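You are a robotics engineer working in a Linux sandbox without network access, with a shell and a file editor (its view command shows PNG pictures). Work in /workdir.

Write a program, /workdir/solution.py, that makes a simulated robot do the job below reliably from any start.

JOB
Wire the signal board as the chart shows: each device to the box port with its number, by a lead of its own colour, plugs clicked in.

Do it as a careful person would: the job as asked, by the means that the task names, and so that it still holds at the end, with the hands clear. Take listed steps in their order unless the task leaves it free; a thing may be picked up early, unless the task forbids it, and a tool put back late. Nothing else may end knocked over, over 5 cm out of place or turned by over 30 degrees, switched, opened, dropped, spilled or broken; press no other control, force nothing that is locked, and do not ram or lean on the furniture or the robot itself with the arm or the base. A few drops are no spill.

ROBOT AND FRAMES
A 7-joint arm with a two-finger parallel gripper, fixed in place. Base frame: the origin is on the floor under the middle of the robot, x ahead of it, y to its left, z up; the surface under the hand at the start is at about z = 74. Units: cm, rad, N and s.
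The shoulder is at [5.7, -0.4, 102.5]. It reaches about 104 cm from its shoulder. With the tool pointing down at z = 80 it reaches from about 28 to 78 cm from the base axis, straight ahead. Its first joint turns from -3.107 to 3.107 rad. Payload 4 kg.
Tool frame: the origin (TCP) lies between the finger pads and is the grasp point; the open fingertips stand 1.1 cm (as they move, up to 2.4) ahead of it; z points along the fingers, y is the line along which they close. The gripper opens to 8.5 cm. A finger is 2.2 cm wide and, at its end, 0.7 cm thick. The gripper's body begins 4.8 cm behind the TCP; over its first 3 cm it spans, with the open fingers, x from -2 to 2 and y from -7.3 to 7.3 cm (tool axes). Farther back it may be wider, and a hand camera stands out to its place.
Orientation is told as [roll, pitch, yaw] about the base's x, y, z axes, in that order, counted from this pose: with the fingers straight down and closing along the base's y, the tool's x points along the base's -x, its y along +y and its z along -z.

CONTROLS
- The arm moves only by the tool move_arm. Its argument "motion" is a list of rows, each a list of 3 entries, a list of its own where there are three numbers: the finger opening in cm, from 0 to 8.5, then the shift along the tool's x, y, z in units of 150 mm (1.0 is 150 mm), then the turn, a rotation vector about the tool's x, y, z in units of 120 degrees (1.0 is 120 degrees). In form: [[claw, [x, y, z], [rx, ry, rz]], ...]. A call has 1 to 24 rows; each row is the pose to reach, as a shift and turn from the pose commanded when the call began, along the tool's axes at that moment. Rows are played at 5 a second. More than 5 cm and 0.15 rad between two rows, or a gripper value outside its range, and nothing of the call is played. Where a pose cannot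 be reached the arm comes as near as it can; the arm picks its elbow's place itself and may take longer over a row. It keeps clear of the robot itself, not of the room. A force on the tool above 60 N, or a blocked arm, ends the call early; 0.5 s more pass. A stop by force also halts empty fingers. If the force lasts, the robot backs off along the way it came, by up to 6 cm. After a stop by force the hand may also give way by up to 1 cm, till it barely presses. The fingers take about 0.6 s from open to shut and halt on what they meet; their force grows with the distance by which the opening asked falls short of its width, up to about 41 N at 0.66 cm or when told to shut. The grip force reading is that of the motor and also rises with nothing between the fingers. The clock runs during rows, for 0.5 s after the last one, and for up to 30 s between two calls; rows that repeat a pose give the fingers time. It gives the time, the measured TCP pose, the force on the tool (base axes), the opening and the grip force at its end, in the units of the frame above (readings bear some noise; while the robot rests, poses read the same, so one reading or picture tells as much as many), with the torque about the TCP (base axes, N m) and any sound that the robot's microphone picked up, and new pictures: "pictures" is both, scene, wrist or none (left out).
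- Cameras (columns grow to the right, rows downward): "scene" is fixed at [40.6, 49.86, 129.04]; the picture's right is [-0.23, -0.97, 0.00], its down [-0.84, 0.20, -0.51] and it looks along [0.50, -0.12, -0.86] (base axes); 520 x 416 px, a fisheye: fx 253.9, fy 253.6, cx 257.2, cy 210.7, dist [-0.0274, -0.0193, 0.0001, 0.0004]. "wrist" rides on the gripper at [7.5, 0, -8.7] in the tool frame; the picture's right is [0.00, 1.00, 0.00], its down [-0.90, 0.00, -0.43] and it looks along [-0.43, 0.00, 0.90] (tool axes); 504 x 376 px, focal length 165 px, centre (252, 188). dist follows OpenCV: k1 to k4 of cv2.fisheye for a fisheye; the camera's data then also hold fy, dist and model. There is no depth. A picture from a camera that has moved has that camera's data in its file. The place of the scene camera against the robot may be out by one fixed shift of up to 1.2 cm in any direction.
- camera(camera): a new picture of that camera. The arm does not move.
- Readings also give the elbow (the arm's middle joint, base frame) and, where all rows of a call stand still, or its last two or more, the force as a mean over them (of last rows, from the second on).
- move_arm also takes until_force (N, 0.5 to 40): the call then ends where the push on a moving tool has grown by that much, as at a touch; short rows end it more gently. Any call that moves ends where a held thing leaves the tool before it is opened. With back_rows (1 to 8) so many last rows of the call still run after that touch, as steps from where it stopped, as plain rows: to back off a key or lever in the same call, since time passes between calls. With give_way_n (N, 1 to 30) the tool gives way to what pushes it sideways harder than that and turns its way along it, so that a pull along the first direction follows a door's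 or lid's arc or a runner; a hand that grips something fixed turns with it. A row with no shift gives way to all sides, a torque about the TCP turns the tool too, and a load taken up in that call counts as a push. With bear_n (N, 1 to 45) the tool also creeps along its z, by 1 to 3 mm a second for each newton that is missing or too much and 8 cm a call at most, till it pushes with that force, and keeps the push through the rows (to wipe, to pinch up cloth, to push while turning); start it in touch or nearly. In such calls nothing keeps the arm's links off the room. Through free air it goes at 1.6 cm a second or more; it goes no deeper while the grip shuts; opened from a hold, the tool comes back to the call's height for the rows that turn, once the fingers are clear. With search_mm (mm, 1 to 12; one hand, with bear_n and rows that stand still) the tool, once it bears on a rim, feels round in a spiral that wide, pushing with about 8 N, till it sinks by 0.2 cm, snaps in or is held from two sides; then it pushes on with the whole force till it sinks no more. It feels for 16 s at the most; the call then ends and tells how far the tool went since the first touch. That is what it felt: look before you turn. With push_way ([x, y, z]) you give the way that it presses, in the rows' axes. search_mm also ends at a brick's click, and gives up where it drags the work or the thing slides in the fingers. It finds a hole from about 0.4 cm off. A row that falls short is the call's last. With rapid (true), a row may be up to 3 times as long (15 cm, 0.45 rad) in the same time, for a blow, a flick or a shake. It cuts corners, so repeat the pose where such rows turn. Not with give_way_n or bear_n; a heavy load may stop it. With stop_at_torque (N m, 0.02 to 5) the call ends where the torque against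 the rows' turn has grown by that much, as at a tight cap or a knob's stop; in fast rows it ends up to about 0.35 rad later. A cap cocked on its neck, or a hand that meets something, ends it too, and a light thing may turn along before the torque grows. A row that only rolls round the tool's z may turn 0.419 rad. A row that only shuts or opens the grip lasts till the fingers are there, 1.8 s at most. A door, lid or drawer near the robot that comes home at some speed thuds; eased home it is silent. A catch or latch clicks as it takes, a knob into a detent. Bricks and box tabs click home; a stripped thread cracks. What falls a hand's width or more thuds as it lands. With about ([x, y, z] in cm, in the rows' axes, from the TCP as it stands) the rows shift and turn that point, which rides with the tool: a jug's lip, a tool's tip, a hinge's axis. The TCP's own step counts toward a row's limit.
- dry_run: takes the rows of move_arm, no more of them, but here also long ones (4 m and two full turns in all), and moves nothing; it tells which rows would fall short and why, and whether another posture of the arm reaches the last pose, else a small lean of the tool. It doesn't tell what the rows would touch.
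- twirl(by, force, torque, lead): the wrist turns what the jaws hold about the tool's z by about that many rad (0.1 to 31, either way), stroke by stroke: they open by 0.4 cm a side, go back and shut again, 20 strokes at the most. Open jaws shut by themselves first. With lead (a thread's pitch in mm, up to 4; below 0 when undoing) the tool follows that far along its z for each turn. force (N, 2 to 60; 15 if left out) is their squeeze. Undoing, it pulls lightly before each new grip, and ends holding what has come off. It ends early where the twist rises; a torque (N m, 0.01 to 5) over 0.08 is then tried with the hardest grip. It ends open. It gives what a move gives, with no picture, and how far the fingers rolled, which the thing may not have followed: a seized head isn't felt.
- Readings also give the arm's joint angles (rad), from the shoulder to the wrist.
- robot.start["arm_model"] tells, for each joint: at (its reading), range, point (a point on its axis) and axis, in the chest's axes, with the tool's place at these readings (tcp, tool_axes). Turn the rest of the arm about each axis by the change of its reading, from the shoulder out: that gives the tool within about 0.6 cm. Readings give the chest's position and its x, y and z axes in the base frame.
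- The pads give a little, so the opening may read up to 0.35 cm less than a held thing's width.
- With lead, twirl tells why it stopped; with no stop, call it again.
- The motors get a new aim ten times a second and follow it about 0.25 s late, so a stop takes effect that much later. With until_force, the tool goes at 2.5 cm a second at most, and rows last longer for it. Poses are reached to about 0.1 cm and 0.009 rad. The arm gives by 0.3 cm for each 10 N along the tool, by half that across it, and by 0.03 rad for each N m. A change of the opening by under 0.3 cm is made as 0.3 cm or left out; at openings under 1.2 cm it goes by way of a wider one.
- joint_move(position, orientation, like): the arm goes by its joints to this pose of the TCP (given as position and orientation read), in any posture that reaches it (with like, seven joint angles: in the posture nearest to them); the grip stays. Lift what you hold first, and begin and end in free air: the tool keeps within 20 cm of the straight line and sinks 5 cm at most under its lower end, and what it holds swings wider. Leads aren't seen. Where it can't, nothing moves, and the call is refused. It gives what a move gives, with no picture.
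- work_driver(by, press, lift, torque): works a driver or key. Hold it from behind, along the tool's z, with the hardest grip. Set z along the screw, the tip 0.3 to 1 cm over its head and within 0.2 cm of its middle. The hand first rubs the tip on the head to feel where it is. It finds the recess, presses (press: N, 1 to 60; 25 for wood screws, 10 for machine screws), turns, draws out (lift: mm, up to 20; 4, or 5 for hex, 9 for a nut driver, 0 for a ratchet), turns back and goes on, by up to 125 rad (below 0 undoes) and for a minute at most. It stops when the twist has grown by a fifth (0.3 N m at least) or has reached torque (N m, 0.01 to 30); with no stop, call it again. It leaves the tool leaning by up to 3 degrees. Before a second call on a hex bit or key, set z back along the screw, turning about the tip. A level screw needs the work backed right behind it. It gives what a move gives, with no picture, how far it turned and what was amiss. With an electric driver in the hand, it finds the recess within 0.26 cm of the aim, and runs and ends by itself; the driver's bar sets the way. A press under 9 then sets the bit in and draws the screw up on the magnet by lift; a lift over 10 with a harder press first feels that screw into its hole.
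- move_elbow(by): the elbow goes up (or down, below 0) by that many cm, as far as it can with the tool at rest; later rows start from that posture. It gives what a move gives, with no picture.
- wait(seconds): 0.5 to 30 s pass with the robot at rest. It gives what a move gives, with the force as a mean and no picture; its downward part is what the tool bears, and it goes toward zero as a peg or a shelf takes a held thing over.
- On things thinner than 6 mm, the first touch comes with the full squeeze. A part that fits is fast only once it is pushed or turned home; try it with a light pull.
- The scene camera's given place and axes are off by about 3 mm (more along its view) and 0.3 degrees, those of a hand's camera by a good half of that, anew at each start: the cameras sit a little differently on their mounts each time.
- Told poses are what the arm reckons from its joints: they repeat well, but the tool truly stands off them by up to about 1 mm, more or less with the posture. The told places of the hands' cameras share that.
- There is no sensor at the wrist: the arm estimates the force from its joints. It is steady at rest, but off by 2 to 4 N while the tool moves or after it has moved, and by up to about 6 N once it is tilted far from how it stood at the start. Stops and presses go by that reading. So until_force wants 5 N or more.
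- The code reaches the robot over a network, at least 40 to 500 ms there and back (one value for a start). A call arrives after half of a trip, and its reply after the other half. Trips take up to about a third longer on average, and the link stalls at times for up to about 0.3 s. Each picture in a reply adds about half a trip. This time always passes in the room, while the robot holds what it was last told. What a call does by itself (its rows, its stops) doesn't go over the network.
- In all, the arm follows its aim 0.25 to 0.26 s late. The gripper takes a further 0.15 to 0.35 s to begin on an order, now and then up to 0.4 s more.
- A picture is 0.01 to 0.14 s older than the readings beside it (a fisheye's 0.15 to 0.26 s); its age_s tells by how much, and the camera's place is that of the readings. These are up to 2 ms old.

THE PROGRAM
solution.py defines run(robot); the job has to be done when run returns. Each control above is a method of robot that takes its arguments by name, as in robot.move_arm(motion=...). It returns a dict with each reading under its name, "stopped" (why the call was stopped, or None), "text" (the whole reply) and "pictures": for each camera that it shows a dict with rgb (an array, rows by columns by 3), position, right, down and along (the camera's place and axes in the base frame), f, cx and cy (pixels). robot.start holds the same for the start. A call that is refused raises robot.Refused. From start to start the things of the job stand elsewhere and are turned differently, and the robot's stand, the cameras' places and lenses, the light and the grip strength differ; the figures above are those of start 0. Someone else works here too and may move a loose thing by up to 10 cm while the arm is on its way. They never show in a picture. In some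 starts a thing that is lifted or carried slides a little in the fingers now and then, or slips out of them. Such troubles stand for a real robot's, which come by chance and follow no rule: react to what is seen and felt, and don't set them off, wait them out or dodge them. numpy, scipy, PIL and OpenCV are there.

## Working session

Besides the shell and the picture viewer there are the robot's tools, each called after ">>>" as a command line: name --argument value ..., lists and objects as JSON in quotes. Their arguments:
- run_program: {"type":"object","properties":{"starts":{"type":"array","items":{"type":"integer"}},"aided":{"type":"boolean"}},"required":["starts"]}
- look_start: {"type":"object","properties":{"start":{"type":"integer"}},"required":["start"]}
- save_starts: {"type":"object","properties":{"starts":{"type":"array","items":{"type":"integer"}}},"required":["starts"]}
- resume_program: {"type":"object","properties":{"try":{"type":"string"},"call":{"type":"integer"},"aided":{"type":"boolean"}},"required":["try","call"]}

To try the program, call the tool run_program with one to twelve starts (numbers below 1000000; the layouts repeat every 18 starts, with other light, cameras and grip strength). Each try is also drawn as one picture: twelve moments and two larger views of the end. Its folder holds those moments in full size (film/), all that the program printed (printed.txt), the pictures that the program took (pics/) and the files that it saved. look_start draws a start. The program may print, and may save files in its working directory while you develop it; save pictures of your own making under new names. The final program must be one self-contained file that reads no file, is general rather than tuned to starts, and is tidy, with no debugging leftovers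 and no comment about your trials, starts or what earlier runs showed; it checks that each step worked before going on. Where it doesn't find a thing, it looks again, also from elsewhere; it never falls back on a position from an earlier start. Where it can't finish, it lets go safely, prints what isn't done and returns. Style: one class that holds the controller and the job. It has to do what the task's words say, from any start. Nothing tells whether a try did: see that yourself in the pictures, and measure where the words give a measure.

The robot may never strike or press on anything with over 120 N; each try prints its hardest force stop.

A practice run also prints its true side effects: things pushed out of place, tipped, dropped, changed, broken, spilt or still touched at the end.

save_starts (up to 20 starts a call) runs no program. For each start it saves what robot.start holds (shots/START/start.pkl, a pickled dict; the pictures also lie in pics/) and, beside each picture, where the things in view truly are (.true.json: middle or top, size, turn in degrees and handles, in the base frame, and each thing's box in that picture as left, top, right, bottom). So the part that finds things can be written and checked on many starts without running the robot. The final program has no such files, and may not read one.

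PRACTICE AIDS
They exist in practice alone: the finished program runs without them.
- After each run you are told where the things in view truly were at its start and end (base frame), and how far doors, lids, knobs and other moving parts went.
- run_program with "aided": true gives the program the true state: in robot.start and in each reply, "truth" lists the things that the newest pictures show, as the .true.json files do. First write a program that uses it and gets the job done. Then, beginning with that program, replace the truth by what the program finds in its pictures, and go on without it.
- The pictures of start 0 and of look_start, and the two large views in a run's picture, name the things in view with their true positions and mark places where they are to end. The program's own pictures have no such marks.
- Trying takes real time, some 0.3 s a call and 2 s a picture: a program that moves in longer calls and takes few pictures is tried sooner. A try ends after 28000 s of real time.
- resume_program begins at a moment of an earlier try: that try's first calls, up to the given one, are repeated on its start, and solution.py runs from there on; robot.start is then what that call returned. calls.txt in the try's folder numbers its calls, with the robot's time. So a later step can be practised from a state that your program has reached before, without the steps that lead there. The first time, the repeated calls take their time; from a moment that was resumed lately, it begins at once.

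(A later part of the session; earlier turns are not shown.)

```bash
cd /workdir; cat src/30_pictures.py src/40_board.py
```

```text
    # -------------------------------------------------------------- pictures

    def read_camera_mount(self, picture):
        axes = np.column_stack([picture["right"], picture["down"], picture["along"]])
        self.mount = Record(position=self.axes.T @ (picture["position"] - self.position),
                            axes=Rotation.from_matrix(self.axes.T @ axes).as_matrix())

    def shoot(self):
        """A wrist picture with the tool's pose and a mask of what the hand does not hide."""
        reply = self.robot.camera(camera="wrist")
        if "position" in reply:
            self.note(reply)
        picture = reply["pictures"]["wrist"]
        rgb = np.asarray(picture["rgb"], np.float32)
        rows, columns = np.indices(rgb.shape[:2])
        free = rows < picture["cy"] + 4 + 0.6 * np.maximum(np.abs(columns - picture["cx"]) - 50, 0)
        return Record(rgb=rgb, free=free.astype(np.float32), f=picture["f"], tcp=self.position, tool=self.axes, tints={},
                      centre=np.array([picture["cx"], picture["cy"]]) - 0.5)

    def eye(self, shot, mount=None):
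        mount = mount or self.mount
        return shot.tcp + shot.tool @ mount.position, shot.tool @ mount.axes

    def project(self, shot, points, mount=None):
        position, axes = self.eye(shot, mount)
        local = (points - position) @ axes
        return shot.centre + shot.f * local[..., :2] / np.maximum(local[..., 2:], 1e-3)

    def rays(self, shot, pixels):
        flat = (pixels - shot.centre) / shot.f
        return unit(np.concatenate([flat, np.ones_like(flat[..., :1])], -1) @ self.eye(shot)[1].T)

    def look(self, target, distance, heading, lean=0.0, strict=1.0):
        """Takes a picture of a point from about this distance and attitude; None if it can't."""
        shots = self.look_from([target], distance, heading, lean, strict)
        return shots and shots[0]

    def look_from(self, targets, distance, heading, lean, strict):
        """Takes a picture of each point, all in one attitude; None if it can't."""
        wishes = np.column_stack(grid([0, -0.5, 0.5, -1.0, 1.0, -1.6, 1.6], [0, 0.25, 0.5, 0.75, -0.25],
                                      [0, -0.25, 0.25, -0.5, 0.5], [0, 4, 9]))
        axes = attitude(np.array([heading, lean, 0]) + wishes[:, :3])
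        offsets = -(distance + wishes[:, 3:]) * axes[:, :, 2] - axes @ self.mount.position
        cost = strict * np.abs(wishes) @ [1.2, 3.0, 3.0, 0.25]
        order = np.argsort(cost)
        for batch in (order[:60], order):
            total = cost[batch] + np.max([self.pose_cost(target + offsets[batch], axes[batch], READY, margin=2.0)
                                          for target in targets], 0)
            if total.min() < cost[batch].max() + 1:
                break
        for k in batch[np.argsort(total)[:min(3, np.isfinite(total).sum())]]:
            shots = []
            for target in targets:
                if self.travel(target + offsets[k], axes[k], rest=2):
                    shots.append(self.shoot())
            if len(shots) == len(targets):
                return shots
        return None

    # ----------------------------------------------------------------- board

    @staticmethod
    def slot_v(slot):
        return PITCH * ((SLOTS - 1) / 2 - slot)

    def socket_local(self, socket):
        row, slot = socket
        return np.array([PORT_U if row == "port" else 0.0, self.slot_v(slot), 0.0])

    def socket_point(self, socket):
        return self.from_board(self.socket_local(socket))

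    @staticmethod
    def saturation(rgb):
        return (rgb.max(-1) - rgb.min(-1)) / (rgb.max(-1) + 10)

    def spot_board(self, shot):
        """Rough board pose from one picture, by matching its pattern from above; None if unseen."""
        scale = 3.0
        u, v = np.meshgrid(np.arange(-6, 12, 1 / scale), np.arange(-21, 21, 1 / scale), indexing="ij")
        across = np.abs((v + PITCH / 2) % PITCH - PITCH / 2)
        in_row = np.abs(v) < PITCH * SLOTS / 2
        device = in_row & (across < DEVICE_SPAN[2]) & (u > DEVICE_SPAN[0]) & (u < DEVICE_SPAN[1])
        label = in_row & (across < LABEL_SIZE / 2) & (
            np.minimum(np.abs(u - PORT_LABEL_U), np.abs(u - DEVICE_LABEL_U)) < LABEL_SIZE / 2)
        box = in_row & (u > BOX_SPAN[0]) & (u < BOX_SPAN[1])
        grey = np.where(label, 0.7, np.where(box, 0.15, np.where(device, 0.5, np.where(in_row, 0.45, 0.8))))
        patterns = [cv2.GaussianBlur(p.astype(np.float32), (0, 0), 1) for p in (grey, device & ~label)]
        a, b = np.meshgrid(np.arange(-38, 38, 1 / scale), np.arange(-55, 55, 1 / scale), indexing="ij")
        images = (shot.rgb.mean(-1) * shot.free / 255, self.saturation(shot.rgb) * shot.free)
        best = (0.9, None)
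        for height in self.table + BOARD_HEIGHT + np.array([0.0, -2.0, 2.0]):
            for heading in np.radians(np.arange(-30, 31, 2)):
                axes = turn(heading * UP)
                points = np.array([60.0, 0, height]) + np.stack([a, b, 0 * a], -1) @ axes.T
                pixels = self.project(shot, points)
                score = sum(correlate(sample(image, pixels), pattern, 0.04) for image, pattern in zip(images, patterns))
                peak = np.unravel_index(np.argmax(score), score.shape)
                if score[peak] > best[0]:
                    best = (score[peak], Record(origin=points[peak] + axes @ [6, 21, 0], axes=axes))
        return best[1]

    def patch(self, shot, image, centre, half, scale):
        """The image as seen from above on a square of the board's top, far side up."""
        steps = np.arange(half * scale, -half * scale - 1, -1) / scale
        u, v = np.meshgrid(steps, steps, indexing="ij")
        return sample(image, self.project(shot, self.from_board(centre + np.stack([u, v, 0 * u], -1))))

    def sight_marks(self, shot, search):
        """Pairs of a board point and its pixel, for the labels and holes that show clearly."""
        scale, pairs = 20, []
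        pale = 1 - self.saturation(shot.rgb)
        bright = shot.rgb.mean(-1) / np.percentile(shot.rgb, 95)
        steps = np.arange(-34, 35) / scale
        u, v = np.meshgrid(steps, steps)
        inset, radius = LABEL_SIZE / 2 - np.maximum(np.abs(u), np.abs(v)), np.hypot(u, v)[16:-16, 16:-16]
        square, disc = (edge * np.exp(-(edge / 0.16) ** 2) for edge in (inset, 0.5 - radius))
        ring = (1 - ((radius - 0.47) / 0.15) ** 2) * np.exp(-0.5 * ((radius - 0.47) / 0.15) ** 2)
        for row, image, pattern, floor in ((PORT_LABEL_U, bright, square, 0.1), (DEVICE_LABEL_U, pale, square, 0.1),
                                           (0.0, pale, disc, 0.1), (PORT_U, bright, ring, 0.02)):
            for slot in range(SLOTS):
                point, half = np.array([row, self.slot_v(slot), 0]), len(pattern) // 2 / scale + search
                if self.patch(shot, shot.free, point, half, 2).min() < 0.9:
                    continue
                score = correlate(self.patch(shot, image, point, half, scale), pattern, floor)
                offset, height = peak(score)
                if offset is not None and height > 0.1:
                    seen = point + np.append(len(score) // 2 - offset, 0) / scale
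                    pairs.append((point, self.project(shot, self.from_board(seen))))
        return pairs

    def feel_height(self):
        """The height of the box's top, by a light touch of the shut fingers; None if there is none."""
        spot = self.from_board([PORT_U - 1.2, self.slot_v(3.5), 0]) + FINGER_END * UP
        axes = attitude([heading_of(spot), 0.0, 0.0])
        self.opening = 1.3
        felt = None
        if self.travel(spot + 2.0 * UP, axes, rest=2):
            self.glide(spot + 0.8 * UP, rest=1)
            if not self.glide(spot - 1.2 * UP, step=0.15, until_force=6):
                felt = self.position[2] - FINGER_END
            self.glide(spot + 5 * UP, opening=READY)
        return felt

    def calibrate(self, shots):
        """Fits the board's pose and the camera's mount to the marks in these pictures."""
        mount, board, change = self.mount, self.board, np.zeros(10)

        def misfit(change, views):
            self.mount = Record(position=mount.position + mount.axes @ change[:3], axes=mount.axes @ turn(change[3:6]))
            self.board = Record(origin=board.origin + change[6:9], axes=turn(change[9] * UP) @ board.axes)
            errors = [(self.project(shot, self.from_board(points)) - pixels).ravel() for shot, points, pixels in views]
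            return np.concatenate([np.concatenate(errors) / 0.8, change[:3] / [0.15, 0.15, 0.35], change[3:6] / 0.002])

        for search in (1.1, 0.4):
            sighted = [(shot, self.sight_marks(shot, search)) for shot in shots]
            views = [(shot, *map(np.array, zip(*pairs))) for shot, pairs in sighted if pairs]
            if sum(len(points) for _, points, _ in views) < 50:
                return False
            change = least_squares(misfit, change, loss="soft_l1", args=(views,)).x
            errors = misfit(change, views)
        self.table = self.board.origin[2] - BOARD_HEIGHT
        return np.median(np.abs(errors)) < 0.7

    def find_chart(self, shot):
        """Places the chart, as an obstacle, by its row of coloured tiles."""
        image = self.saturation(shot.rgb) * shot.free
        slope, width = np.arange(0.5, 13, 0.5), np.arange(-60, 60, 0.5)
        tiles = np.outer((slope > CHART_TILES[0]) & (slope < CHART_TILES[1]),
                         np.abs(np.arange(-22, 22.1, 0.5)) < CHART_TILES[2]).astype(np.float32)
        distances, best = np.arange(14, 56, 0.7), 0.5
        for heading in np.radians(np.arange(-40, 41, 2.5)):
            axes = self.board.axes @ turn(heading * UP) @ turn([0, CHART_LEAN, 0])
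            feet = self.from_board([0, 0, -BOARD_HEIGHT]) + np.outer(distances, np.cross(axes[:, 1], UP))
            points = feet[:, None, None] + slope[:, None, None] * axes[:, 2] + width[:, None] * axes[:, 1]
            strips = sample(image, self.project(shot, points)).reshape(-1, len(width))
            score = correlate(strips, tiles, 0.1)[::len(slope)]
            row, column = np.unravel_index(np.argmax(score), score.shape)
            if score[row, column] > best:
                best = score[row, column]
                self.chart = Record(origin=feet[row] + (width[column] + 22) * axes[:, 1], axes=axes,
                                    low=(-0.8, -CHART_SIZE[0] / 2 - 1, -12), high=(16, CHART_SIZE[0] / 2 + 1, CHART_SIZE[1] + 1))
        return best > 0.5

    def read_table(self, shot):
        """Notes the table's tint, as the neutral colour, and where its front edge runs."""
        u, v = np.meshgrid(np.arange(PLATE_SPAN[0] - 1, -45, -0.25), np.arange(-40, 40, 0.5), indexing="ij")
        pixels = self.project(shot, self.from_board(np.stack([u, v, 0 * u - BOARD_HEIGHT], -1)))
        colour = np.median(sample(shot.rgb, pixels), axis=1)
        near = np.median(colour[:20], axis=0)
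        self.white = near / near.mean()
        beyond = np.abs(colour - near).mean(1) > 0.3 * near.mean()
        self.edge = u[np.argmax(beyond) if beyond.any() else -1, 0]

    def read_wiring(self, shots):
        """One wire for each device: its socket, the port with the same number and its colour."""
        likeness, votes, tints = np.zeros((SLOTS, SLOTS)), np.zeros((SLOTS, SLOTS)), np.zeros((SLOTS, len(COLOURS)))
        for shot in shots:
            def label(row, slot, half):
                point = np.array([row, self.slot_v(slot), 0])
                if self.patch(shot, shot.free, point, LABEL_SIZE / 2, 4).min() > 0.9:
                    return self.patch(shot, shot.rgb.mean(-1), point, half, 10)
                return None

            ports = [label(PORT_LABEL_U, slot, 1.0) for slot in range(SLOTS)]
            for slot in range(SLOTS):
                device = label(DEVICE_LABEL_U, slot, 1.2)
                if device is None:
                    continue
                top = self.from_board([[-0.9, self.slot_v(slot) + side, 0] for side in (-0.9, 0.9)])
                tints[slot] += [sample(self.tint(shot, colour), self.project(shot, top)).sum() for colour in COLOURS]
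                for number, port in enumerate(ports):
                    if port is not None:
                        likeness[slot, number] += correlate(device, port, 2.0).max()
                        votes[slot, number] += 1
        likeness /= np.maximum(votes, 1)
        numbers = linear_sum_assignment(-likeness)[1]
        if likeness[np.arange(SLOTS), numbers].min() < 0.75 or tints.max(1).min() < 1:
            return None
        return [Record(device=("device", slot), port=("port", int(number)), colour=COLOURS[np.argmax(tints[slot])])
                for slot, number in enumerate(numbers)]
```

```bash
cd /workdir; cat src/50_plugs.py
```

```text
    # ----------------------------------------------------------------- plugs

    def tint(self, shot, colour):
        """How surely each pixel has this colour of lead, or is as "dark" as a pin, from 0 to 1."""
        if colour not in shot.tints:
            red, green, blue = np.moveaxis(shot.rgb / self.white, -1, 0)
            top = np.maximum(np.maximum(red, green), blue)
            light = np.percentile(top[shot.free > 0], 80)
            if colour == "dark":
                shot.tints[colour] = ramp(top / light, 0.75, 0.25).astype(np.float32)
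            else:
                excess = {"yellow": np.minimum(red - blue, 1.3 * (green - blue)) - 1.5 * np.maximum(green - red, 0),
                          "blue": np.minimum(blue - red, 1.7 * (blue - green)),
                          "red": np.minimum(red - blue, 1.3 * (red - green) - 0.6 * np.maximum(green - blue, 0))}[colour]
                shot.tints[colour] = ramp(excess / (top + 0.1 * light), 0.12, 0.5).astype(np.float32)
        return shot.tints[colour]

    def from_above(self, shot, image, middle, reach, scale, height):
        """The image laid on a level square at that height, and the places of its cells."""
        steps = np.arange(-reach * scale, reach * scale + 1) / scale
        x, y = np.meshgrid(steps + middle[0], steps + middle[1], indexing="ij")
        points = np.stack([x, y, 0 * x + height], -1)
        return sample(image, self.project(shot, points)), points

    def plug_score(self, shot, colour, centres, ways):
        """How much each pose looks like a plug in the picture: about 1 for a clear one."""
        sight = unit(centres - self.eye(shot)[0])
        side = unit(np.cross(ways, sight))
        frame = np.stack([ways, side, np.cross(ways, side)], -2)

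        def mean(name, spots):
            pixels = self.project(shot, centres[..., None, :] + np.array(spots) @ frame)
            return (sample(self.tint(shot, name), pixels) * sample(shot.free, pixels)).mean(-1)

        barrel = mean(colour, [(s, k, np.sqrt(0.64 - k * k)) for s in (-0.85, 0, 0.85) for k in (-0.55, 0, 0.55)])
        beside = mean(colour, [(s, k, 0) for s in (-0.8, 0, 0.8) for k in (-1.2, 1.2)] + [(-2.2, -0.9, 0), (-2.2, 0.9, 0)])
        nut = mean(colour, [(1.75, -0.3, 0.7), (1.75, 0.3, 0.7), (2.7, 0, 0.3)])
        boot = mean(colour, [(-1.8, 0, 0.3), (-2.3, 0, 0.2)])
        pin = mean("dark", [(2.6, 0, 0.3), (2.9, 0, 0.2)])
        around = mean("dark", [(2.9, -1.0, 0), (2.9, 1.0, 0)])
        return barrel * (0.45 + 0.15 * boot + 0.4 * pin) - 0.4 * beside - 0.4 * nut - 0.1 * around

    def spot_plugs(self, shot, colours=COLOURS, height=None):
        """The plugs in one picture, taken to lie level at this height."""
        scale, found = 5, []
        height = self.table + PLUG_RADIUS if height is None else height
        eye = self.eye(shot)[0]
        middle = eye + shot.tool[:, 2] * (eye[2] - height) / max(-shot.tool[2, 2], 0.5)
        ways = level(np.radians(np.arange(0, 360, 10)))
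        shifts = np.array([(x, y, 0) for x in np.arange(-0.8, 0.81, 0.2) for y in np.arange(-0.8, 0.81, 0.2)])
        for colour in colours:
            view, points = self.from_above(shot, self.tint(shot, colour) * shot.free, middle, 36, scale, height)
            depth = cv2.distanceTransform((view > 0.45).astype(np.uint8), cv2.DIST_L2, 5) / scale
            depth[(depth > 1.9) | (length(points - eye) > 2.0 * (eye[2] - height)) | self.hidden(points, eye)] = 0
            for _ in range(24):
                cell = np.unravel_index(np.argmax(depth), depth.shape)
                if depth[cell] < 0.55:
                    break
                depth[length(points - points[cell]) < 1.5] = 0
                centres, tried = np.broadcast_arrays(points[cell] + shifts[:, None], ways)
                score = self.plug_score(shot, colour, centres, tried)
                best = np.unravel_index(np.argmax(score), score.shape)
                if score[best] > 0.55:
                    found.append(Record(colour=colour, centre=centres[best], way=tried[best], score=score[best]))
        return self.distinct(found)

    def hidden(self, points, eye):
        """Which points the devices or the chart cover, seen from the eye."""
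        covered = np.zeros(points.shape[:-1], bool)
        start, ends = self.to_board(eye), self.to_board(points)
        for height in (0.0, -1.0, -2.0, -3.0):
            crossing = start + (ends - start) * ((height - start[2]) / (ends[..., 2:] - start[2]))
            covered |= ((np.abs(crossing[..., 1]) < PITCH * SLOTS / 2) & (crossing[..., 0] < DEVICE_SPAN[1])
                        & (crossing[..., 0] > DEVICE_SPAN[0] - (1.0 if height < 0 else 0)) & (ends[..., 2] < height))
        if self.chart is not None:
            start, ends = ((p - self.chart.origin) @ self.chart.axes for p in (eye, points))
            crossing = start + (ends - start) * (start[0] / (start[0] - ends[..., :1] - 1e-6))
            covered |= (ends[..., 0] > 0) & (np.abs(crossing[..., 1]) < CHART_SIZE[0] / 2)
        return covered | (np.abs(self.to_board(points)[..., 1]) > 62)

    @staticmethod
    def distinct(plugs):
        kept = []
        for plug in sorted(plugs, key=lambda p: -p.score):
            if all(length(plug.centre - other.centre) > 1.45 for other in kept):
                kept.append(plug)
        return kept

    def outline_distance(self, shot, pixels, centre, way, part):
        """Signed distance, in pixels, from the outline of one part of a plug."""
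        frame = axes_from(way, np.cross(way, centre - self.eye(shot)[0]))
        circle = level(np.arange(16) * np.pi / 8) @ frame.T
        rims = self.project(shot, np.concatenate([centre + place * way + radius * circle for place, radius in part]))
        corners = rims[cv2.convexHull(rims.astype(np.float32), returnPoints=False)[:, 0]]
        normals = unit(np.roll(corners, -1, 0) - corners) @ [[0, -1], [1, 0]]
        return (pixels @ normals.T - (corners * normals).sum(1)).max(1)

    def fit_plug(self, shots, plug, stiffness, side=None):
        """Fits a plug's outline to the pictures.

        Its pose changes along, across and above itself, then in yaw and pitch; the
        stiffness tells how firmly each of these five is held to the given pose.
        """
        side = unit(np.cross(UP, plug.way)) if side is None else side
        frame = np.array([plug.way, side, np.cross(plug.way, side)])

        def pose(change):
            return plug.centre + change[:3] @ frame, unit(frame[0] + change[3:] @ frame[1:] / TIP)

        def misfit(change, views):
            centre, way = pose(change)
            errors = [change * stiffness]
            for shot, pixels, tint, dark, weight in views:
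                barrel, boot, nut, pin = (ramp(self.outline_distance(shot, pixels, centre, way, part), 1.2, -1.2)
                                          for part in (BARREL, BOOT, NUT, PIN))
                facing = np.dot(way, self.eye(shot)[0] - centre) > 0
                body = np.maximum(barrel, boot) * (1 - nut * facing)
                errors += [weight[0] * (body - tint), weight[1] * (1 - nut) * (pin - dark)]
            return np.concatenate(errors)

        change = np.zeros(5)
        for margin in (0.7, 0.35):
            centre, way = pose(change)
            views = []
            for shot in shots:
                size = shot.f / np.dot(centre - self.eye(shot)[0], self.eye(shot)[1][:, 2])
                steps = np.arange(-int(5 * size), 5 * size, max(1, int(size / 7)))
                pixels = np.round(self.project(shot, centre)) + np.stack(np.meshgrid(steps, steps), -1).reshape(-1, 2)
                gap = [self.outline_distance(shot, pixels, centre, way, part) / size for part in (BARREL, NUT, PIN)]
                weight = np.array([gap[0] < margin, (gap[2] < margin) & (gap[1] > 0.1) & (gap[0] > 0.1)])
                weight = weight * sample(shot.free, pixels) * (steps[1] - steps[0]) * 7 / size
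                used = weight.any(0)
                if used.any():
                    views.append((shot, pixels[used], *(sample(self.tint(shot, name), pixels[used])
                                                        for name in (plug.colour, "dark")), weight[:, used]))
            change = least_squares(misfit, change, args=(views,), loss="soft_l1", f_scale=0.5, max_nfev=12, xtol=1e-3).x
        centre, way = pose(change)
        score = min(self.plug_score(shot, plug.colour, centre, way) for shot in shots)
        return Record(colour=plug.colour, centre=centre, way=way, score=score, change=change)

    def measure(self, shots, colour, around, reach):
        """The plugs of this colour near a point, in any attitude, from two pictures."""
        def best_of(centres, ways):
            centres, ways = np.broadcast_arrays(centres[:, None], ways)
            score = sum(self.plug_score(shot, colour, centres, ways) for shot in shots) / len(shots)
            score[centres[..., 2] + TIP * ways[..., 2] < self.table] = 0
            best = np.unravel_index(np.argmax(score), score.shape)
            return Record(colour=colour, centre=centres[best], way=ways[best], score=score[best])

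        def directions(headings, pitches):
            headings, pitches = grid(headings, pitches)
            return np.cos(pitches)[:, None] * level(headings) + np.sin(pitches)[:, None] * UP

        eye, height = self.eye(shots[0])[0], self.table + PLUG_RADIUS
        view, points = self.from_above(shots[0], self.tint(shots[0], colour) * shots[0].free, around, int(reach) + 4, 5, height)
        depth = cv2.distanceTransform((view > 0.45).astype(np.uint8), cv2.DIST_L2, 5) / 5
        solid = cv2.erode(self.tint(shots[1], colour), np.ones((5, 5)))
        shifts = np.column_stack(grid(*[[-0.6, -0.3, 0, 0.3, 0.6]] * 2, [-0.3, 0, 0.3]))
        found = []
        for _ in range(40):
            cell = np.unravel_index(np.argmax(depth), depth.shape)
            if depth[cell] < 0.55:
                break
            depth[length(points - points[cell]) < 1.0] = 0
            centres = points[cell] + np.outer(np.arange(0, 9, 0.35), (eye - points[cell]) / (eye[2] - height))
            centres = centres[(sample(solid, self.project(shots[1], centres)) > 0.5) & (self.fixture_gap(centres) > 0.3)
                              & (length((centres - around)[:, :2]) < reach + 1)]
            if len(centres):
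                plug = best_of(centres, directions(np.radians(np.arange(0, 360, 15)), np.radians(np.arange(-75, 31, 15))))
                if plug.score > 0.35:
                    near = np.array([-0.15, 0, 0.15])
                    found.append(best_of(plug.centre + shifts, directions(heading_of(plug.way) + near, np.arcsin(plug.way[2]) + near)))
        plugs = [self.fit_plug(shots, plug, 1.0) for plug in self.distinct(found)[:5] if plug.score > 0.55]
        for k, plug in enumerate(plugs):
            if plug.centre[2] < height + 0.15 and abs(plug.way[2]) < 0.1:
                flat = Record(colour=colour, centre=np.append(plug.centre[:2], height), way=level(heading_of(plug.way)))
                plugs[k] = self.fit_plug(shots, flat, np.array([1, 1, 1000, 1, 1000]))
        return self.distinct([plug for plug in plugs if plug.score > 0.55])

    def in_clear_view(self, shot, points):
        eye = self.eye(shot)[0]
        pixels = self.project(shot, points)
        inside = (np.abs(pixels - shot.centre) < shot.centre - 12).all(-1) & (sample(shot.free, pixels - [0, -10]) > 0.9)
        return inside & (length(points - eye) < 1.7 * (eye[2] - self.table)) & ~self.hidden(points, eye)

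    def take_stock(self, shot):
        """Brings the list of loose plugs and the map of what lies on the table up to date."""
        found = [plug for plug in self.spot_plugs(shot) if plug.score > 0.65]
        unseen = [plug for plug in self.loose if not self.in_clear_view(shot, plug.centre)]
        self.loose = self.distinct(found + unseen)
        coloured = cv2.dilate(np.max([self.tint(shot, colour) for colour in COLOURS], 0), np.ones((3, 3)))
        seen = self.in_clear_view(shot, self.ground)
        self.clutter[seen] = sample(coloured, self.project(shot, self.ground[seen])) > 0.5
        return found

    def room_at(self, points):
        """Distance on the table to the nearest lead seen there."""
        room = cv2.distanceTransform((~self.clutter).astype(np.uint8), cv2.DIST_L2, 5) * 0.4
        return sample(room, (points - self.ground[0, 0]) @ self.board.axes[:, 1::-1] / 0.4)
```

```bash
cd /workdir; cat src/60_grasp.py
```

```text
    # -------------------------------------------------------------- grasping

    @staticmethod
    def grasp_poses(centres, ways, leans, flips, skews, rolls, bites):
        """Tool poses that pinch a plug's barrel with a corner of the pads.

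        The fingers lean towards the camera's side, which is that of the plug's tip
        or, flipped, of its tail; they may be skewed and rolled against the plug,
        and they reach past its axis by the bite.
        """
        pitch = np.arcsin(np.clip(ways[..., 2], -1, 1)) * (1 - 2 * flips)
        heading = heading_of(ways) + np.pi * flips + skews
        axes = (attitude(np.stack([heading, pitch, rolls], -1)) @ DOWN_AXES
                @ attitude(np.stack([0 * leans, leans, 0 * leans], -1)))
        slope = np.maximum(np.abs(np.sin(leans)), 1e-6)
        inward = np.minimum(bites / slope / 2, FINGER_HALF_WIDTH)
        spot = np.stack([np.sign(leans) * (inward - FINGER_HALF_WIDTH), 0 * leans,
                         FINGER_END - (bites - inward * slope) / np.cos(leans)], -1)
        return centres - (axes @ spot[..., None])[..., 0], axes

    def pose_cost(self, positions, axes, opening, margin=0.0, floor=0.1):
        """Cost of hand poses by reach and clearance; inf where one is not possible."""
        points, radii = self.hand_at(positions, axes, opening, with_plug=False)
        gap = self.fixture_gap(points) - radii - margin
        low = points[..., 2] - radii - self.table - 1.5 * margin
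        cost = np.full(len(positions), np.inf)
        free = (gap[:, :PADS].min(1) > 0.1) & (gap[:, PADS:].min(1) > 0.4) & (low.min(1) > floor)
        if free.any():
            joints, awkward = self.postures(positions[free], axes[free])
            cost[free] = (awkward + np.where(self.arm_gap(joints) > 1, 0, np.inf) + ramp(gap[free].min(1), 1.2, 0)
                          + 0.4 * self.tangle(points[free], radii).max(1))
        return cost

    def plan_grasp(self, plug, for_plugging):
        """The best grasp of a plug, either fit for plugging it in or just for moving it."""
        raised = plug.centre[2] > self.table + PLUG_RADIUS + 0.2
        opening = READY + 0.8 * raised
        if for_plugging:
            leans, flips, places = np.radians([50, 54, 46, 42]), [0], [GRIP_PLACE]
            skews, rolls, bites = ([0, -10, 10], range(-180, 180, 15), [BITE, 0.9, 1.2]) if raised else ([0], [0], [BITE])
        else:
            leans, flips, places = np.radians([0, -25, 25, 45, 55]), [0, 1], [0, 1.3]
            skews, rolls, bites = (([0], range(-180, 180, 20), [0.4, 0.9]) if raised else
                                   ([0, -12, 12, -24, 24, -34, 34], [0, -9, 9], [BITE, 0.35]))
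        leans, flips, places, skews, rolls, bites = grid(leans, flips, places, np.radians(skews), np.radians(rolls), bites)
        wish = ((4 if for_plugging else 0.5) * np.abs(leans - leans[0]) + places - places[0] + 4 * np.abs(skews)
                + 2.5 * np.abs(rolls) * length(plug.way[:2]) + 2 * (bites.max() - bites))
        positions, axes = self.grasp_poses(plug.centre + np.outer(places, plug.way), plug.way, leans, flips, skews, rolls, bites)
        cost = wish + self.pose_cost(positions, axes, opening)
        best = int(np.argmin(cost))
        if cost[best] > 8:
            return None
        return Record(position=positions[best], axes=axes[best], cost=cost[best] + self.crowding(plug), for_plugging=for_plugging,
                      opening=opening + 2.0 * abs(skews[best]), info=np.array([*np.degrees([leans[best], skews[best], rolls[best]]), bites[best], places[best]]))

    def any_grasp(self, plug):
        return self.plan_grasp(plug, True) or self.plan_grasp(plug, False)

    def bend_of(self, plug):
        """1 where the lead's other plug lies to the right of this one, -1 to the left, 0 if unknown."""
        right = np.cross(plug.way, UP)
        mates = [other.centre - plug.centre for other in self.loose if other.colour == plug.colour
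                 and 1.5 < length(other.centre - plug.centre) < 7 and other.way @ plug.way > 0.6]
        return np.sign(min(mates, key=lambda m: abs(m @ plug.way) + abs(length(m) - 3.4)) @ right) if mates else 0

    def crowding(self, plug):
        """Grows with the leads that lie where the fingers would close on this plug."""
        side = unit(np.cross(UP, plug.way))
        spots = np.array([plug.centre + s * plug.way + k * side for s in (-1.2, -0.4, 0.4, 1.2) for k in (-2.0, -1.5, 1.5, 2.0)])
        return 8 * np.mean(self.room_at(spots) < 0.15)

    def inspect(self, colour, point, side, reach, heading, base=3.5):
        """The plugs of this colour within reach of a point, measured from two places."""
        shots = self.look_from([point - base * side, point + base * side], 16 + 0.5 * reach, heading, 0.2, 0.6)
        if shots is None:
            raise Trouble("the place cannot be looked at")
        self.take_stock(shots[1])
        plugs = self.measure(shots, colour, point, reach)
        for plug in plugs:
            self.trace("measured", self.to_board(plug.centre) + [0, 0, 4], np.degrees([heading_of(plug.way), np.arcsin(plug.way[2])]), plug.score)
        return plugs

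    def forget(self, plug):
        self.loose = [other for other in self.loose if length((other.centre - plug.centre)[:2]) > 1.5]

    def take(self, plug, grasp):
        """Pinches a measured plug and lifts it a little."""
        self.opening = grasp.opening
        fingers = grasp.axes[:, 2]
        back = unit(0.8 * unit(plug.way * (plug.way @ fingers) - fingers) - fingers + 0.5 * UP)
        if not self.travel(grasp.position + 6 * back, grasp.axes, rest=0):
            raise Trouble("the plug is out of reach")
        self.glide(grasp.position + 1.2 * back, step=1.2)
        if not self.glide(grasp.position, step=0.3, rest=1, until_force=9) and length(self.position - grasp.position) > 0.3:
            raise Trouble("the fingers met something beside the plug")
        self.trace("closing")
        width = self.grip(0.0)
        way = self.axes.T @ plug.way
        centre = self.axes.T @ (plug.centre - self.position)
        self.trace("grip", width, self.reply["grip_force"], centre, way, grasp.info, np.degrees(angles_of(self.axes)))
        if abs(width - 2 * PLUG_RADIUS) > (0.16 if grasp.for_plugging else 0.5):
            raise Trouble("the fingers did not close on the plug alone")
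        self.forget(plug)
        self.held = Record(colour=plug.colour, centre=centre * [1, 0, 1], way=unit(way * [1, 0, 1]))
        self.glide(grasp.position + 3 * UP, step=1.5)

    def check_hold(self):
        """Looks at the plug in the fingers and notes how it sits now."""
        if abs(self.reply["grip_width"] - 2 * PLUG_RADIUS) > 0.5:
            raise Trouble("the plug slipped out of the fingers")
        shot = self.shoot()
        shot.free = np.ones_like(shot.free)
        expected = Record(colour=self.held.colour, centre=shot.tcp + shot.tool @ self.held.centre, way=shot.tool @ self.held.way)
        seen = self.fit_plug([shot], expected, np.array([0.5, 1, 6, 2, 2]), side=shot.tool[:, 1])
        self.trace("hold", seen.change, seen.score)
        self.held.centre = (seen.centre - shot.tcp) @ shot.tool * [1, 0, 1]
        self.held.way = unit(seen.way @ shot.tool * [1, 0, 1])

    def release(self):
        self.grip(READY)
        self.held = None

    def set_down(self, centres, ways, cost):
        """Lets go of the held plug in the best of these poses that the hand can give it."""
        held = self.held
        order = np.argsort(cost)[:150]
        centres, ways, cost = centres[order], ways[order], cost[order]
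        zero = np.zeros(len(order))
        cost += self.pose_cost(*self.grasp_poses(centres, ways, zero + np.radians(50), zero, zero, zero, zero + BITE), READY)
        flipped = held.way[0] < 0
        lean = np.pi / 2 - np.arctan2(abs(held.way[0]), held.way[2]) + np.arcsin(ways[:, 2])
        lean = np.minimum(lean, np.radians(56)) * (-1 if flipped else 1)
        axes = attitude(np.column_stack([heading_of(ways) + np.pi * flipped, lean, zero]))
        positions = centres - axes @ held.centre + 0.15 * UP
        cost += self.pose_cost(positions, axes, READY, floor=-1.5)
        for best in np.argsort(cost)[:3]:
            if np.isfinite(cost[best]) and self.travel(positions[best] + 3.5 * UP, axes[best], rest=0):
                self.glide(positions[best] + 1.5 * UP, step=1.0)
                self.glide(positions[best], step=0.3, until_force=7)
                self.release()
                self.glide(positions[best] + 2 * UP - 3 * axes[best][:, 2])
                self.trace("set down", self.to_board(centres[best]), np.degrees(heading_of(ways[best])), cost[best])
                return Record(colour=held.colour, centre=centres[best], way=ways[best], score=0.7)
        raise Trouble("there is no place to lay the plug")

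    def lay_within_reach(self):
        """Lays a loose lead's plug on a free spot where it can be taken for plugging."""
        start, way = self.position + self.axes @ self.held.centre, self.axes @ self.held.way
        now = heading_of(way) if abs(way[2]) < 0.9 else angles_of(self.axes)[0]
        u, v, heading = grid(np.arange(self.edge + 6, 24, 3.0), np.arange(-48, 49, 3.0), np.radians(np.arange(-100, 101, 20)))
        centres, ways = self.from_board(np.column_stack([u, v, 0 * u + PLUG_RADIUS - BOARD_HEIGHT])), level(heading)
        room = np.min([np.minimum(self.room_at(centres + s * ways), self.fixture_gap(centres + s * ways)) for s in (-4, -1, 2, 4)], 0)
        wrist = centres - 24 * ways - self.arm.point[0]
        cost = (length(centres - start) / 10 + 0.7 * np.abs(wrap(heading - now)) + 6 * ramp(room, 4.0, 1.5)
                + 8 * ramp(length(wrist[:, :2]), 62, 72) + 3 * ramp(length(centres[:, :2]), 62, 76)
                + 3 * ramp(self.to_board(centres - 11 * ways)[:, 0], self.edge + 3, self.edge - 5))
        return self.set_down(centres, ways, np.where(room > 1.5, cost, np.inf))

    def stand_free_end(self, device):
        """Stands the second plug on its tip in front of its device, pointing away from it."""
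        u, aside, skew = grid(self.lane() + np.array([0.0, 1.5]), np.arange(-10, 11, 2.0), [-0.3, 0, 0.3])
        tips = self.from_board(np.column_stack([u, self.slot_v(device[1]) + aside, 0 * u + 0.4 - BOARD_HEIGHT]))
        ways = unit(level(heading_of(tips - self.socket_point(device)) + skew) - 0.55 * UP)
        cost = length(tips - self.position) / 10 + np.abs(skew) + 6 * ramp(self.room_at(tips - 1.5 * ways), 4.0, 1.0)
        return self.set_down(tips - TIP * ways, ways, cost)
```

```bash
cd /workdir; cat src/70_insert.py src/80_job.py; cat dev_common.py d_a.py build.sh
```

```text
    # -------------------------------------------------------------- plugging

    def upright_poses(self, point, headings, held=None):
        """Tool poses that hold the plug pin down with its tip at the point."""
        held = held or self.held
        lean = -np.arctan2(held.way[0], held.way[2])
        axes = attitude(np.column_stack([headings, 0 * headings + lean, 0 * headings]))
        return point - axes @ (held.centre + TIP * held.way), axes

    def plan_insertion(self, socket, side=0):
        """The heading from which the hand best reaches a socket, if need be from the given side."""
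        way = np.array([np.sin(0.7), 0, np.cos(0.7)])
        held = self.held or Record(centre=np.array([-0.7, 0, 1.9]) - GRIP_PLACE * way, way=way)
        headings = np.radians(np.arange(-175, 180, 5))
        positions, axes = self.upright_poses(self.socket_point(socket) - PIN_LENGTH * UP, headings, held)
        usual = -self.sweep * np.radians(110 if socket[0] == "device" else 90)
        cost = self.pose_cost(positions, axes, READY - 0.5) + 0.5 * self.pose_cost(positions + 5 * UP, axes, READY - 0.5)
        cost += np.abs(wrap(headings - usual)) + 3 * (side * headings < 0) + 3 * ramp(np.abs(headings), 1.4, 0.7)
        best = int(np.argmin(cost))
        self.trace("insertion", socket, np.degrees(headings[best]), cost[best])
        if not np.isfinite(cost[best]):
            raise Trouble("the socket cannot be reached")
        return headings[best]

    def hover(self, socket, heading, height):
        positions, axes = self.upright_poses(self.socket_point(socket) + height * UP, np.array([heading]))
        return self.station(positions[0], axes[0])

    def lane(self):
        return (self.edge + PLATE_SPAN[0]) / 2

    def carry_lead(self, socket, heading, bend):
        """Hoists a lead by its held plug, stands its free end in front of the board and goes to the device."""
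        goal = self.hover(socket, heading, 2.0)
        side = -np.sign(heading)
        offsets = np.arange(0.0, 14.0)
        spots = np.column_stack([0 * offsets + self.lane(), self.slot_v(socket[1]) + side * offsets, 0 * offsets - BOARD_HEIGHT])
        wanted = 11 if bend == side else 3
        spot = spots[np.argmin(np.abs(offsets - wanted) + 20 * ramp(self.room_at(self.from_board(spots)), 5.0, 0.0)), :2]
        along = heading_of(-side * self.board.axes[:, 1])
        slant = goal[4] + np.radians(42)

        def over(u, v, height, heading, lean):
            """The station from which the free end hangs over this spot."""
            offset = 7.5 * level(heading) - 1.3 * bend * level(heading - np.pi / 2)
            return np.array([*(self.from_board([u, v, height]) + offset), heading, lean, 0.0])

        landing = over(*spot, 28, along, slant)

        def plan(here):
            chains, extra = [], []
            u0, v0, _ = self.to_board(here[:3] - 7.5 * level(here[3]))
            aside = v0 if u0 < PLATE_SPAN[0] - 2 else np.sign(v0) * max(abs(v0), 30)
            for pull, tilt in zip(*grid([0.0, 0.3, 0.6, 1.0], [0.0, 0.4])):
                hoisted = over(u0 + pull * (spot[0] - u0), aside, 30, here[3], slant + tilt)
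                chain = [here, (here + hoisted) / 2 + [0, 0, 2, 0, 0, 0], hoisted]
                if u0 > PLATE_SPAN[0] - 2:
                    chain.append(over(spot[0], aside, 30, (here[3] + along) / 2, slant))
                chains.append(chain + [landing])
                extra.append(20 * pull + 10 * tilt)
            return chains, np.array(extra)

        if not self.take_route(plan):
            raise Trouble("there is no way to the front of the board")
        self.note(self.robot.wait(seconds=4))
        self.trace("hanging")
        stood = over(*spot, 19, along, (slant + goal[4]) / 2)
        if not self.take_route(lambda here: ([[here, stood, goal + [0, 0, 2.5, 0, 0, 0], goal]], 0), rest=1):
            raise Trouble("there is no way to the device")
        return self.from_board([*spot, 2 - BOARD_HEIGHT])

    def carry_free_end(self, wire, heading):
        """Takes the second plug over its own device to the port."""
        goal = self.hover(wire.port, heading, 2.0)
        device = self.socket_point(wire.device)

        def plan(here):
            chains, extra = [], []
            for top, tilt in zip(*grid([18.0, 15.0, 12.0], [0.0, 0.3])):
                up = np.array([*here[:2], device[2] + 10, here[3], here[4] / 2, here[5] / 2])
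                up[:2] += 0.2 * (device - here[:3])[:2]
                over = np.array([*(device + self.board.axes @ [-3, 0, top]), goal[3], tilt, 0])
                above = np.array([*goal[:2], device[2] + top - 3, goal[3], goal[4] / 2, 0])
                above[:2] += (2 * level(goal[3]) + 0.2 * (device - goal[:3]))[:2]
                chains.append([here, up, over, above, goal + [0, 0, 3, 0, 0, 0], goal])
                extra.append(3 * (18 - top) + 5 * tilt)
            return chains, np.array(extra)

        if not self.take_route(plan, rest=2):
            raise Trouble("there is no way to the port")

    def tip_height(self, socket):
        tip = self.position + self.axes @ (self.held.centre + TIP * self.held.way)
        return tip[2] - self.socket_point(socket)[2]

    def peck(self, socket, position, axes, clear):
        """Lowers the pin lightly at one spot; gives how high its tip then is over the board."""
        over = position + clear * UP
        lifted = np.append(self.aim[0][:2], over[2])
        self.play(self.line(lifted, axes, 1.0) + self.line(over, axes, 1.0, (lifted, axes)))
        self.glide(position + (clear - 1.3) * UP, step=0.12, until_force=6)
        return self.tip_height(socket)

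    def find_hole(self, socket, heading):
        """Feels for the socket with the pin; gives the height at which the tip meets the board's top."""
        positions, axes = self.upright_poses(self.socket_point(socket), np.array([heading]))
        position, axes = positions[0], axes[0]
        out, across = level(heading), np.cross(UP, level(heading))
        surface = self.peck(socket, position - 1.4 * self.board.axes[:, 0], axes, 0.7)
        spots = np.column_stack(grid(np.arange(-4, 5), np.arange(-2, 3))).astype(float)
        spots[:, 0] += spots[:, 1] % 2 / 2
        spots *= [0.25, 0.21]
        tried = []
        for a, b in spots[np.argsort(np.hypot(spots[:, 0], 1.7 * spots[:, 1]), kind="stable")][:21]:
            shift = a * out + b * across
            height = self.peck(socket, position + shift, axes, surface + 0.3)
            tried.append(float(round(height - surface, 2)))
            if height < surface - 0.18:
                self.trace("PECKS", socket, round(surface, 2), tried, np.array([a, b]))
                pivot = self.socket_point(socket) + (surface - 0.3) * UP
                tilt = turn(np.cross(UP, -0.5 * shift) / TIP)
                self.aim = (pivot + tilt @ (np.append((position + shift)[:2], self.position[2]) - pivot), tilt @ axes)
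                return surface
        self.trace("pecks", surface, tried)
        raise Trouble("the pin did not find the socket")

    def push_home(self, socket, surface):
        """Pushes the plug in, rocking it in widening circles, as it jams unless it stands straight."""
        position, axes = self.aim
        straight = position + axes @ self.held.centre
        log = []
        for radius, force in ((0, 9), (0, 17), (0, 19), (0.22, 19), (0, 19), (0.32, 20), (0, 20), (0.42, 22), (0, 24), (0.3, 26)):
            drift = (self.position + self.axes @ self.held.centre - straight) * [1, 1, 0]
            if not log:
                drift *= 0
            sink = np.clip(0.07 * (force + self.idle - self.reply["ft_force"][2]), 0.05, 0.7)
            position = position - np.clip(0.6 * drift, -0.1, 0.1) - sink * UP
            circle = [(position + radius * level(a), axes) for a in np.linspace(0, 2.25 * np.pi, 10 * (radius > 0))]
            self.play(self.line(position, axes, 0.25) + circle + [(position, axes)])
            log.append("%.2f/%.0f" % (self.tip_height(socket) - surface, self.reply["ft_force"][2] - self.idle))
            if self.clicked or self.tip_height(socket) < surface - PIN_LENGTH - 0.7:
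                break
        self.trace("PUSH", self.clicked, " ".join(log), (self.position + self.axes @ self.held.centre - self.socket_point(socket))[:2], (straight - self.socket_point(socket))[:2])
        self.glide(self.position + 0.05 * UP, axes, step=0.5)
        return self.clicked

    def insert(self, socket, heading):
        """Plugs the held plug into a socket, lets go and backs away."""
        self.check_hold()
        self.idle = self.reply["ft_force"][2]
        self.clicked = False
        surface = self.find_hole(socket, heading)
        if not self.push_home(socket, surface):
            raise Trouble("the plug did not click in")
        self.seated.add(socket)
        self.grip(READY - 0.5)
        self.held = None
        position, axes = self.aim
        clear = (position - 3 * axes[:, 2] + 0.5 * level(heading), axes)
        self.play(self.line(*clear, step=1.5) + self.line(position - 9 * axes[:, 2] + 1.5 * level(heading), start=clear))
        self.opening = READY

    # ------------------------------------------------------------------- job

    def trace(self, *words):
        pass

    def survey(self):
        """Finds the board, the chart and the leads, and calibrates the hand's camera on the way."""
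        self.take_ready_posture()
        self.grip(READY)
        for x, y in ((58, 6), (58, -20), (58, 30), (45, 0), (72, 0)):
            shot = self.look(np.array([x, y, self.table + BOARD_HEIGHT]), 44, 0, 0.25)
            self.board = shot and self.spot_board(shot)
            if self.board:
                break
        else:
            raise Trouble("the board was not found")
        self.chart = Record(origin=self.board.origin, axes=self.board.axes, low=(20, -60, -9), high=(60, 60, 28))
        overview = shot
        for aside in (0, 15, -15):
            shot = self.look(self.from_board([26, aside, 0]), 48, 0, 0.7)
            if shot and self.find_chart(shot):
                break
        views = [self.look(self.from_board([3, v, 0]), distance, heading, lean) for v, distance, heading, lean in
                 ((4, 20, 1.5, 0.35), (0, 21, 0, 0.1), (0, 20, 0, 0.65), (-4, 20, -1.5, 0.35))]
        self.trace("felt", self.feel_height())
        scans = [self.look(self.from_board([u, v, -BOARD_HEIGHT]), 30, 0, 0.1) for u, v in
                 ((-4, -28), (18, -28), (18, 30), (-4, 30))]
        views, scans = [s for s in views if s], [s for s in scans if s]
        if not self.calibrate(views + scans):
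            raise Trouble("the board could not be measured")
        self.read_table(overview)
        self.wires = self.read_wiring(views)
        if not self.wires:
            raise Trouble("the labels could not be read")
        self.sweep = 1 if self.to_board(self.arm.point[0])[1] < 3 else -1
        self.wires.sort(key=lambda wire: self.sweep * wire.port[1])
        u, v = np.meshgrid(np.arange(self.edge - 3, 40, 0.4), np.arange(-60, 60, 0.4), indexing="ij")
        self.ground = self.from_board(np.stack([u, v, 0 * u + 0.3 - BOARD_HEIGHT], -1))
        self.clutter = np.zeros(u.shape, bool)
        for shot in scans:
            self.take_stock(shot)

    def scan(self, point, distance=28):
        shot = self.look(point, distance, heading_of(point), 0.15, strict=0.5)
        return self.take_stock(shot) if shot else []

    def choose_plug(self, colour, bend):
        """The loose plug that is best taken next, and a grasp for it."""
        rated = []
        for plug in self.loose:
            grasp = plug.colour == colour and self.any_grasp(plug)
            if grasp:
                cost = grasp.cost + 2 * (not grasp.for_plugging) + self.to_board(plug.centre)[0] / 3
                rated.append((cost - 3 * bend * self.bend_of(plug), len(rated), plug, grasp))
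        return min(rated)[2:] if rated else (None, None)

    def plug_device(self, wire):
        """Takes a loose lead of the wire's colour and plugs it into the device."""
        side = np.sign(self.plan_insertion(wire.device))
        for _ in range(4):
            rough, grasp = self.choose_plug(wire.colour, -side)
            if rough is None:
                self.scan_table()
                continue
            self.trace("chosen", rough.colour, self.to_board(rough.centre), np.degrees(heading_of(rough.way)), grasp.for_plugging, self.bend_of(rough))
            heading = heading_of(rough.centre) + 0.5 * wrap(heading_of(rough.way) - heading_of(rough.centre)) * grasp.for_plugging
            plugs = self.inspect(wire.colour, rough.centre, np.cross(UP, rough.way), 2.0, heading)
            if not plugs:
                self.forget(rough)
                self.scan(rough.centre)
                continue
            plug = min(plugs, key=lambda p: length(p.centre - rough.centre))
            grasp, bend = self.any_grasp(plug), self.bend_of(plug)
            if grasp is None:
                raise Trouble("the plug is out of reach")
            self.take(plug, grasp)
            if grasp.for_plugging:
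                self.loose = [p for p in self.loose if p.colour != plug.colour or length(p.centre - plug.centre) > 5.5]
                self.stale.append(plug.centre - 4 * plug.way)
                self.clutter &= segment_distance(self.ground, plug.centre + 2 * plug.way, plug.centre - 17 * plug.way) > 6
                heading = self.plan_insertion(wire.device, side)
                wire.end = self.carry_lead(wire.device, heading, bend)
                self.insert(wire.device, heading)
                return
            moved = self.lay_within_reach()
            self.scan((moved.centre + plug.centre) / 2)
        raise Trouble("no %s lead could be taken" % wire.colour)

    def plug_port(self, wire):
        """Takes the free end of the lead in the wire's device and plugs it into the port."""
        device = self.socket_point(wire.device)
        for _ in range(3):
            point = wire.end + 2.5 * self.board.axes[:, 0]
            plugs = self.inspect(wire.colour, point, self.board.axes[:, 1], 8.0, heading_of(self.board.axes[:, 0]), 5.0)
            plugs = [p for p in plugs if length(p.centre - device) < 27]
            if not plugs:
                raise Trouble("the lead's free end was not found")
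            plug = min(plugs, key=lambda p: length(p.centre + TIP * p.way - wire.end))
            grasp = self.any_grasp(plug)
            self.trace("FREE END", self.to_board(wire.end)[:2], self.to_board(plug.centre) + [0, 0, 4], np.degrees([heading_of(plug.way), np.arcsin(plug.way[2])]), grasp and grasp.for_plugging)
            if grasp is None:
                raise Trouble("the plug is out of reach")
            self.take(plug, grasp)
            if grasp.for_plugging:
                heading = self.plan_insertion(wire.port)
                self.carry_free_end(wire, heading)
                self.insert(wire.port, heading)
                return
            wire.end = self.stand_free_end(wire.device).centre
        raise Trouble("the lead's free end could not be taken")

    def scan_table(self):
        for u, v in ((-4, -28), (18, -30), (18, 30), (-4, 30), (-12, 0)):
            self.scan(self.from_board([u, v, -BOARD_HEIGHT]), 30)

    def recover(self, wire):
        """Gets the hand free after a step that failed, laying down what it holds."""
        if self.held is not None and abs(self.reply["grip_width"] - 2 * PLUG_RADIUS) > 0.6:
            self.held = None
        if self.held is None:
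            self.grip(READY)
        self.glide(self.aim[0] + 4 * UP, step=1.0)
        if self.held is not None:
            if wire.device in self.seated:
                wire.end = self.stand_free_end(wire.device).centre
            else:
                self.scan(self.lay_within_reach().centre)

    def wire_up(self, wire):
        for _ in range(4):
            try:
                if wire.device not in self.seated:
                    while self.stale:
                        self.scan(self.stale.pop())
                    self.plug_device(wire)
                self.plug_port(wire)
                return True
            except Trouble as trouble:
                self.trace("TROUBLE", trouble)
                self.recover(wire)
        return False



import pickle, time, sys, traceback
np.set_printoptions(precision=2, suppress=True, linewidth=220)
LOG = open("log.txt", "w")
class Counter:
    def __init__(self, robot, n=0):
        self.__dict__.update(r=robot, n=n, start=robot.start, Refused=robot.Refused, last=None)
    def __getattr__(self, name):
        f = getattr(self.r, name)
        def call(**k):
            self.n += 1
            self.last = f(**k)
            return self.last
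        return call
class DevBase(SignalBoardJob):
    def __init__(self, robot, state=None):
        self.t0 = time.time(); self.shots = []
        if state:
            d = pickle.load(open(state, "rb")); n = d.pop("n")
            self.__dict__.update(d); self.robot = Counter(robot, n)
            if "position" in robot.start: self.note(robot.start)
        else:
            super().__init__(Counter(robot))
    def checkpoint(self, name):
        d = {k: v for k, v in self.__dict__.items() if k not in ("robot", "shots", "t0", "reply")}
        d["n"] = self.robot.n
        d["reply"] = {k: v for k, v in self.reply.items() if k != "pictures"}
        pickle.dump(d, open("ck_%s.pkl" % name, "wb")); self.log("CHECKPOINT", name, "call", self.robot.n)
    def log(self, *a):
        print("[%5.0f %4.0f]" % (self.reply["time"], time.time() - self.t0), *a, file=LOG, flush=True)
    def shoot(self):
        s = super().shoot()
        self.shots.append(Record(rgb=s.rgb.astype(np.uint8), f=s.f, tcp=s.tcp, tool=s.tool, centre=s.centre, time=self.reply["time"], joints=self.joints, truth=self.robot.last.get("truth")))
        s.id = len(self.shots) - 1
        return s
    def play(self, poses, opening=None, **o):
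        ok = super().play(poses, opening, **o)
        if not ok and not ("until_force" in o and self.reply["stopped"]):
            self.log("play failed:", self.position, self.joints, [l[:160] for l in self.reply["text"].split("\n") if l.startswith(("stopped", "out of"))])
        return ok
    def swing(self, p, a, j):
        t = self.reply["time"]; q = self.joints
        ok = super().swing(p, a, j); self.log("swing", ok, "%.1fs" % (self.reply["time"] - t)); return ok
    def raise_elbow(self):
        t = self.reply["time"]; q = self.joints; p = self.position
        super().raise_elbow(); self.log("elbow", q, "->", self.joints, self.position - p, "%.1fs" % (self.reply["time"] - t))
    def dump(self, **extra):
        pickle.dump(dict(shots=self.shots, board=self.board, mount=self.mount, chart=self.chart, table=self.table, white=self.white, edge=self.edge, **extra), open("dump.pkl", "wb"))
    def trace(self, *a):
        self.log(*[np.round(x, 2) if isinstance(x, (float, np.floating)) else x for x in a], "#%d" % (len(self.shots) - 1))
    def scene(self):
        return self.robot.camera(camera="scene")
    def things(self, colour, near=None, reach=34, fresh=True):
        r = self.scene() if fresh else self.robot.last
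        out = []
        for t in r.get("truth") or []:
            if colour in t["name"] and ("plug" in t["name"] or "lead" in t["name"]):
                c = np.array(t["centre"])
                if near is None or length(c - near) < reach:
                    b = self.to_board(c) + [0, 0, 4]
                    if "plug" in t["name"]: out.append("P(%.1f %.1f %.1f t%d)" % (*b, t.get("tilt", 0)))
                    else: out.append("L(%.0f %.0f %.0f)" % tuple(b))
        return " ".join(out)
class Dev(DevBase):
    colour = None
    def trace(self, *a):
        if a[0] in ("hanging", "closing", "FREE END", "hold") and self.robot.last.get("truth") is not None:
            near = self.position if a[0] != "FREE END" else self.shots[-1].tcp
            a = a + ("|", self.things(self.colour, near, {"hanging": 32, "closing": 6, "hold": 5}.get(a[0], 24), fresh=a[0] == "hanging"))
        super().trace(*a)
def run(robot):
    j = Dev(robot)
    try:
        j.survey(); j.log("survey", j.board.origin, len(j.loose))
        for k, w in enumerate(j.wires[:4]):
            j.checkpoint("w%d" % k); j.colour = w.colour
            if not j.wire_up(w): break
            j.look(j.from_board([3, 8, 4]), 30, 0, 0.6)
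    except Exception:
        j.log(traceback.format_exc())
    j.dump()
#!/bin/bash
# build.sh            -> final solution.py ; build.sh dev_file -> dev solution.py
cd /workdir
cat $(ls src/*.py | grep -v 99_) > core.py
if [ -z "$1" ]; then cat core.py src/99_tail.py > solution.py; else cat core.py dev_common.py "$1" > solution.py; fi
python3 -m py_compile solution.py
```

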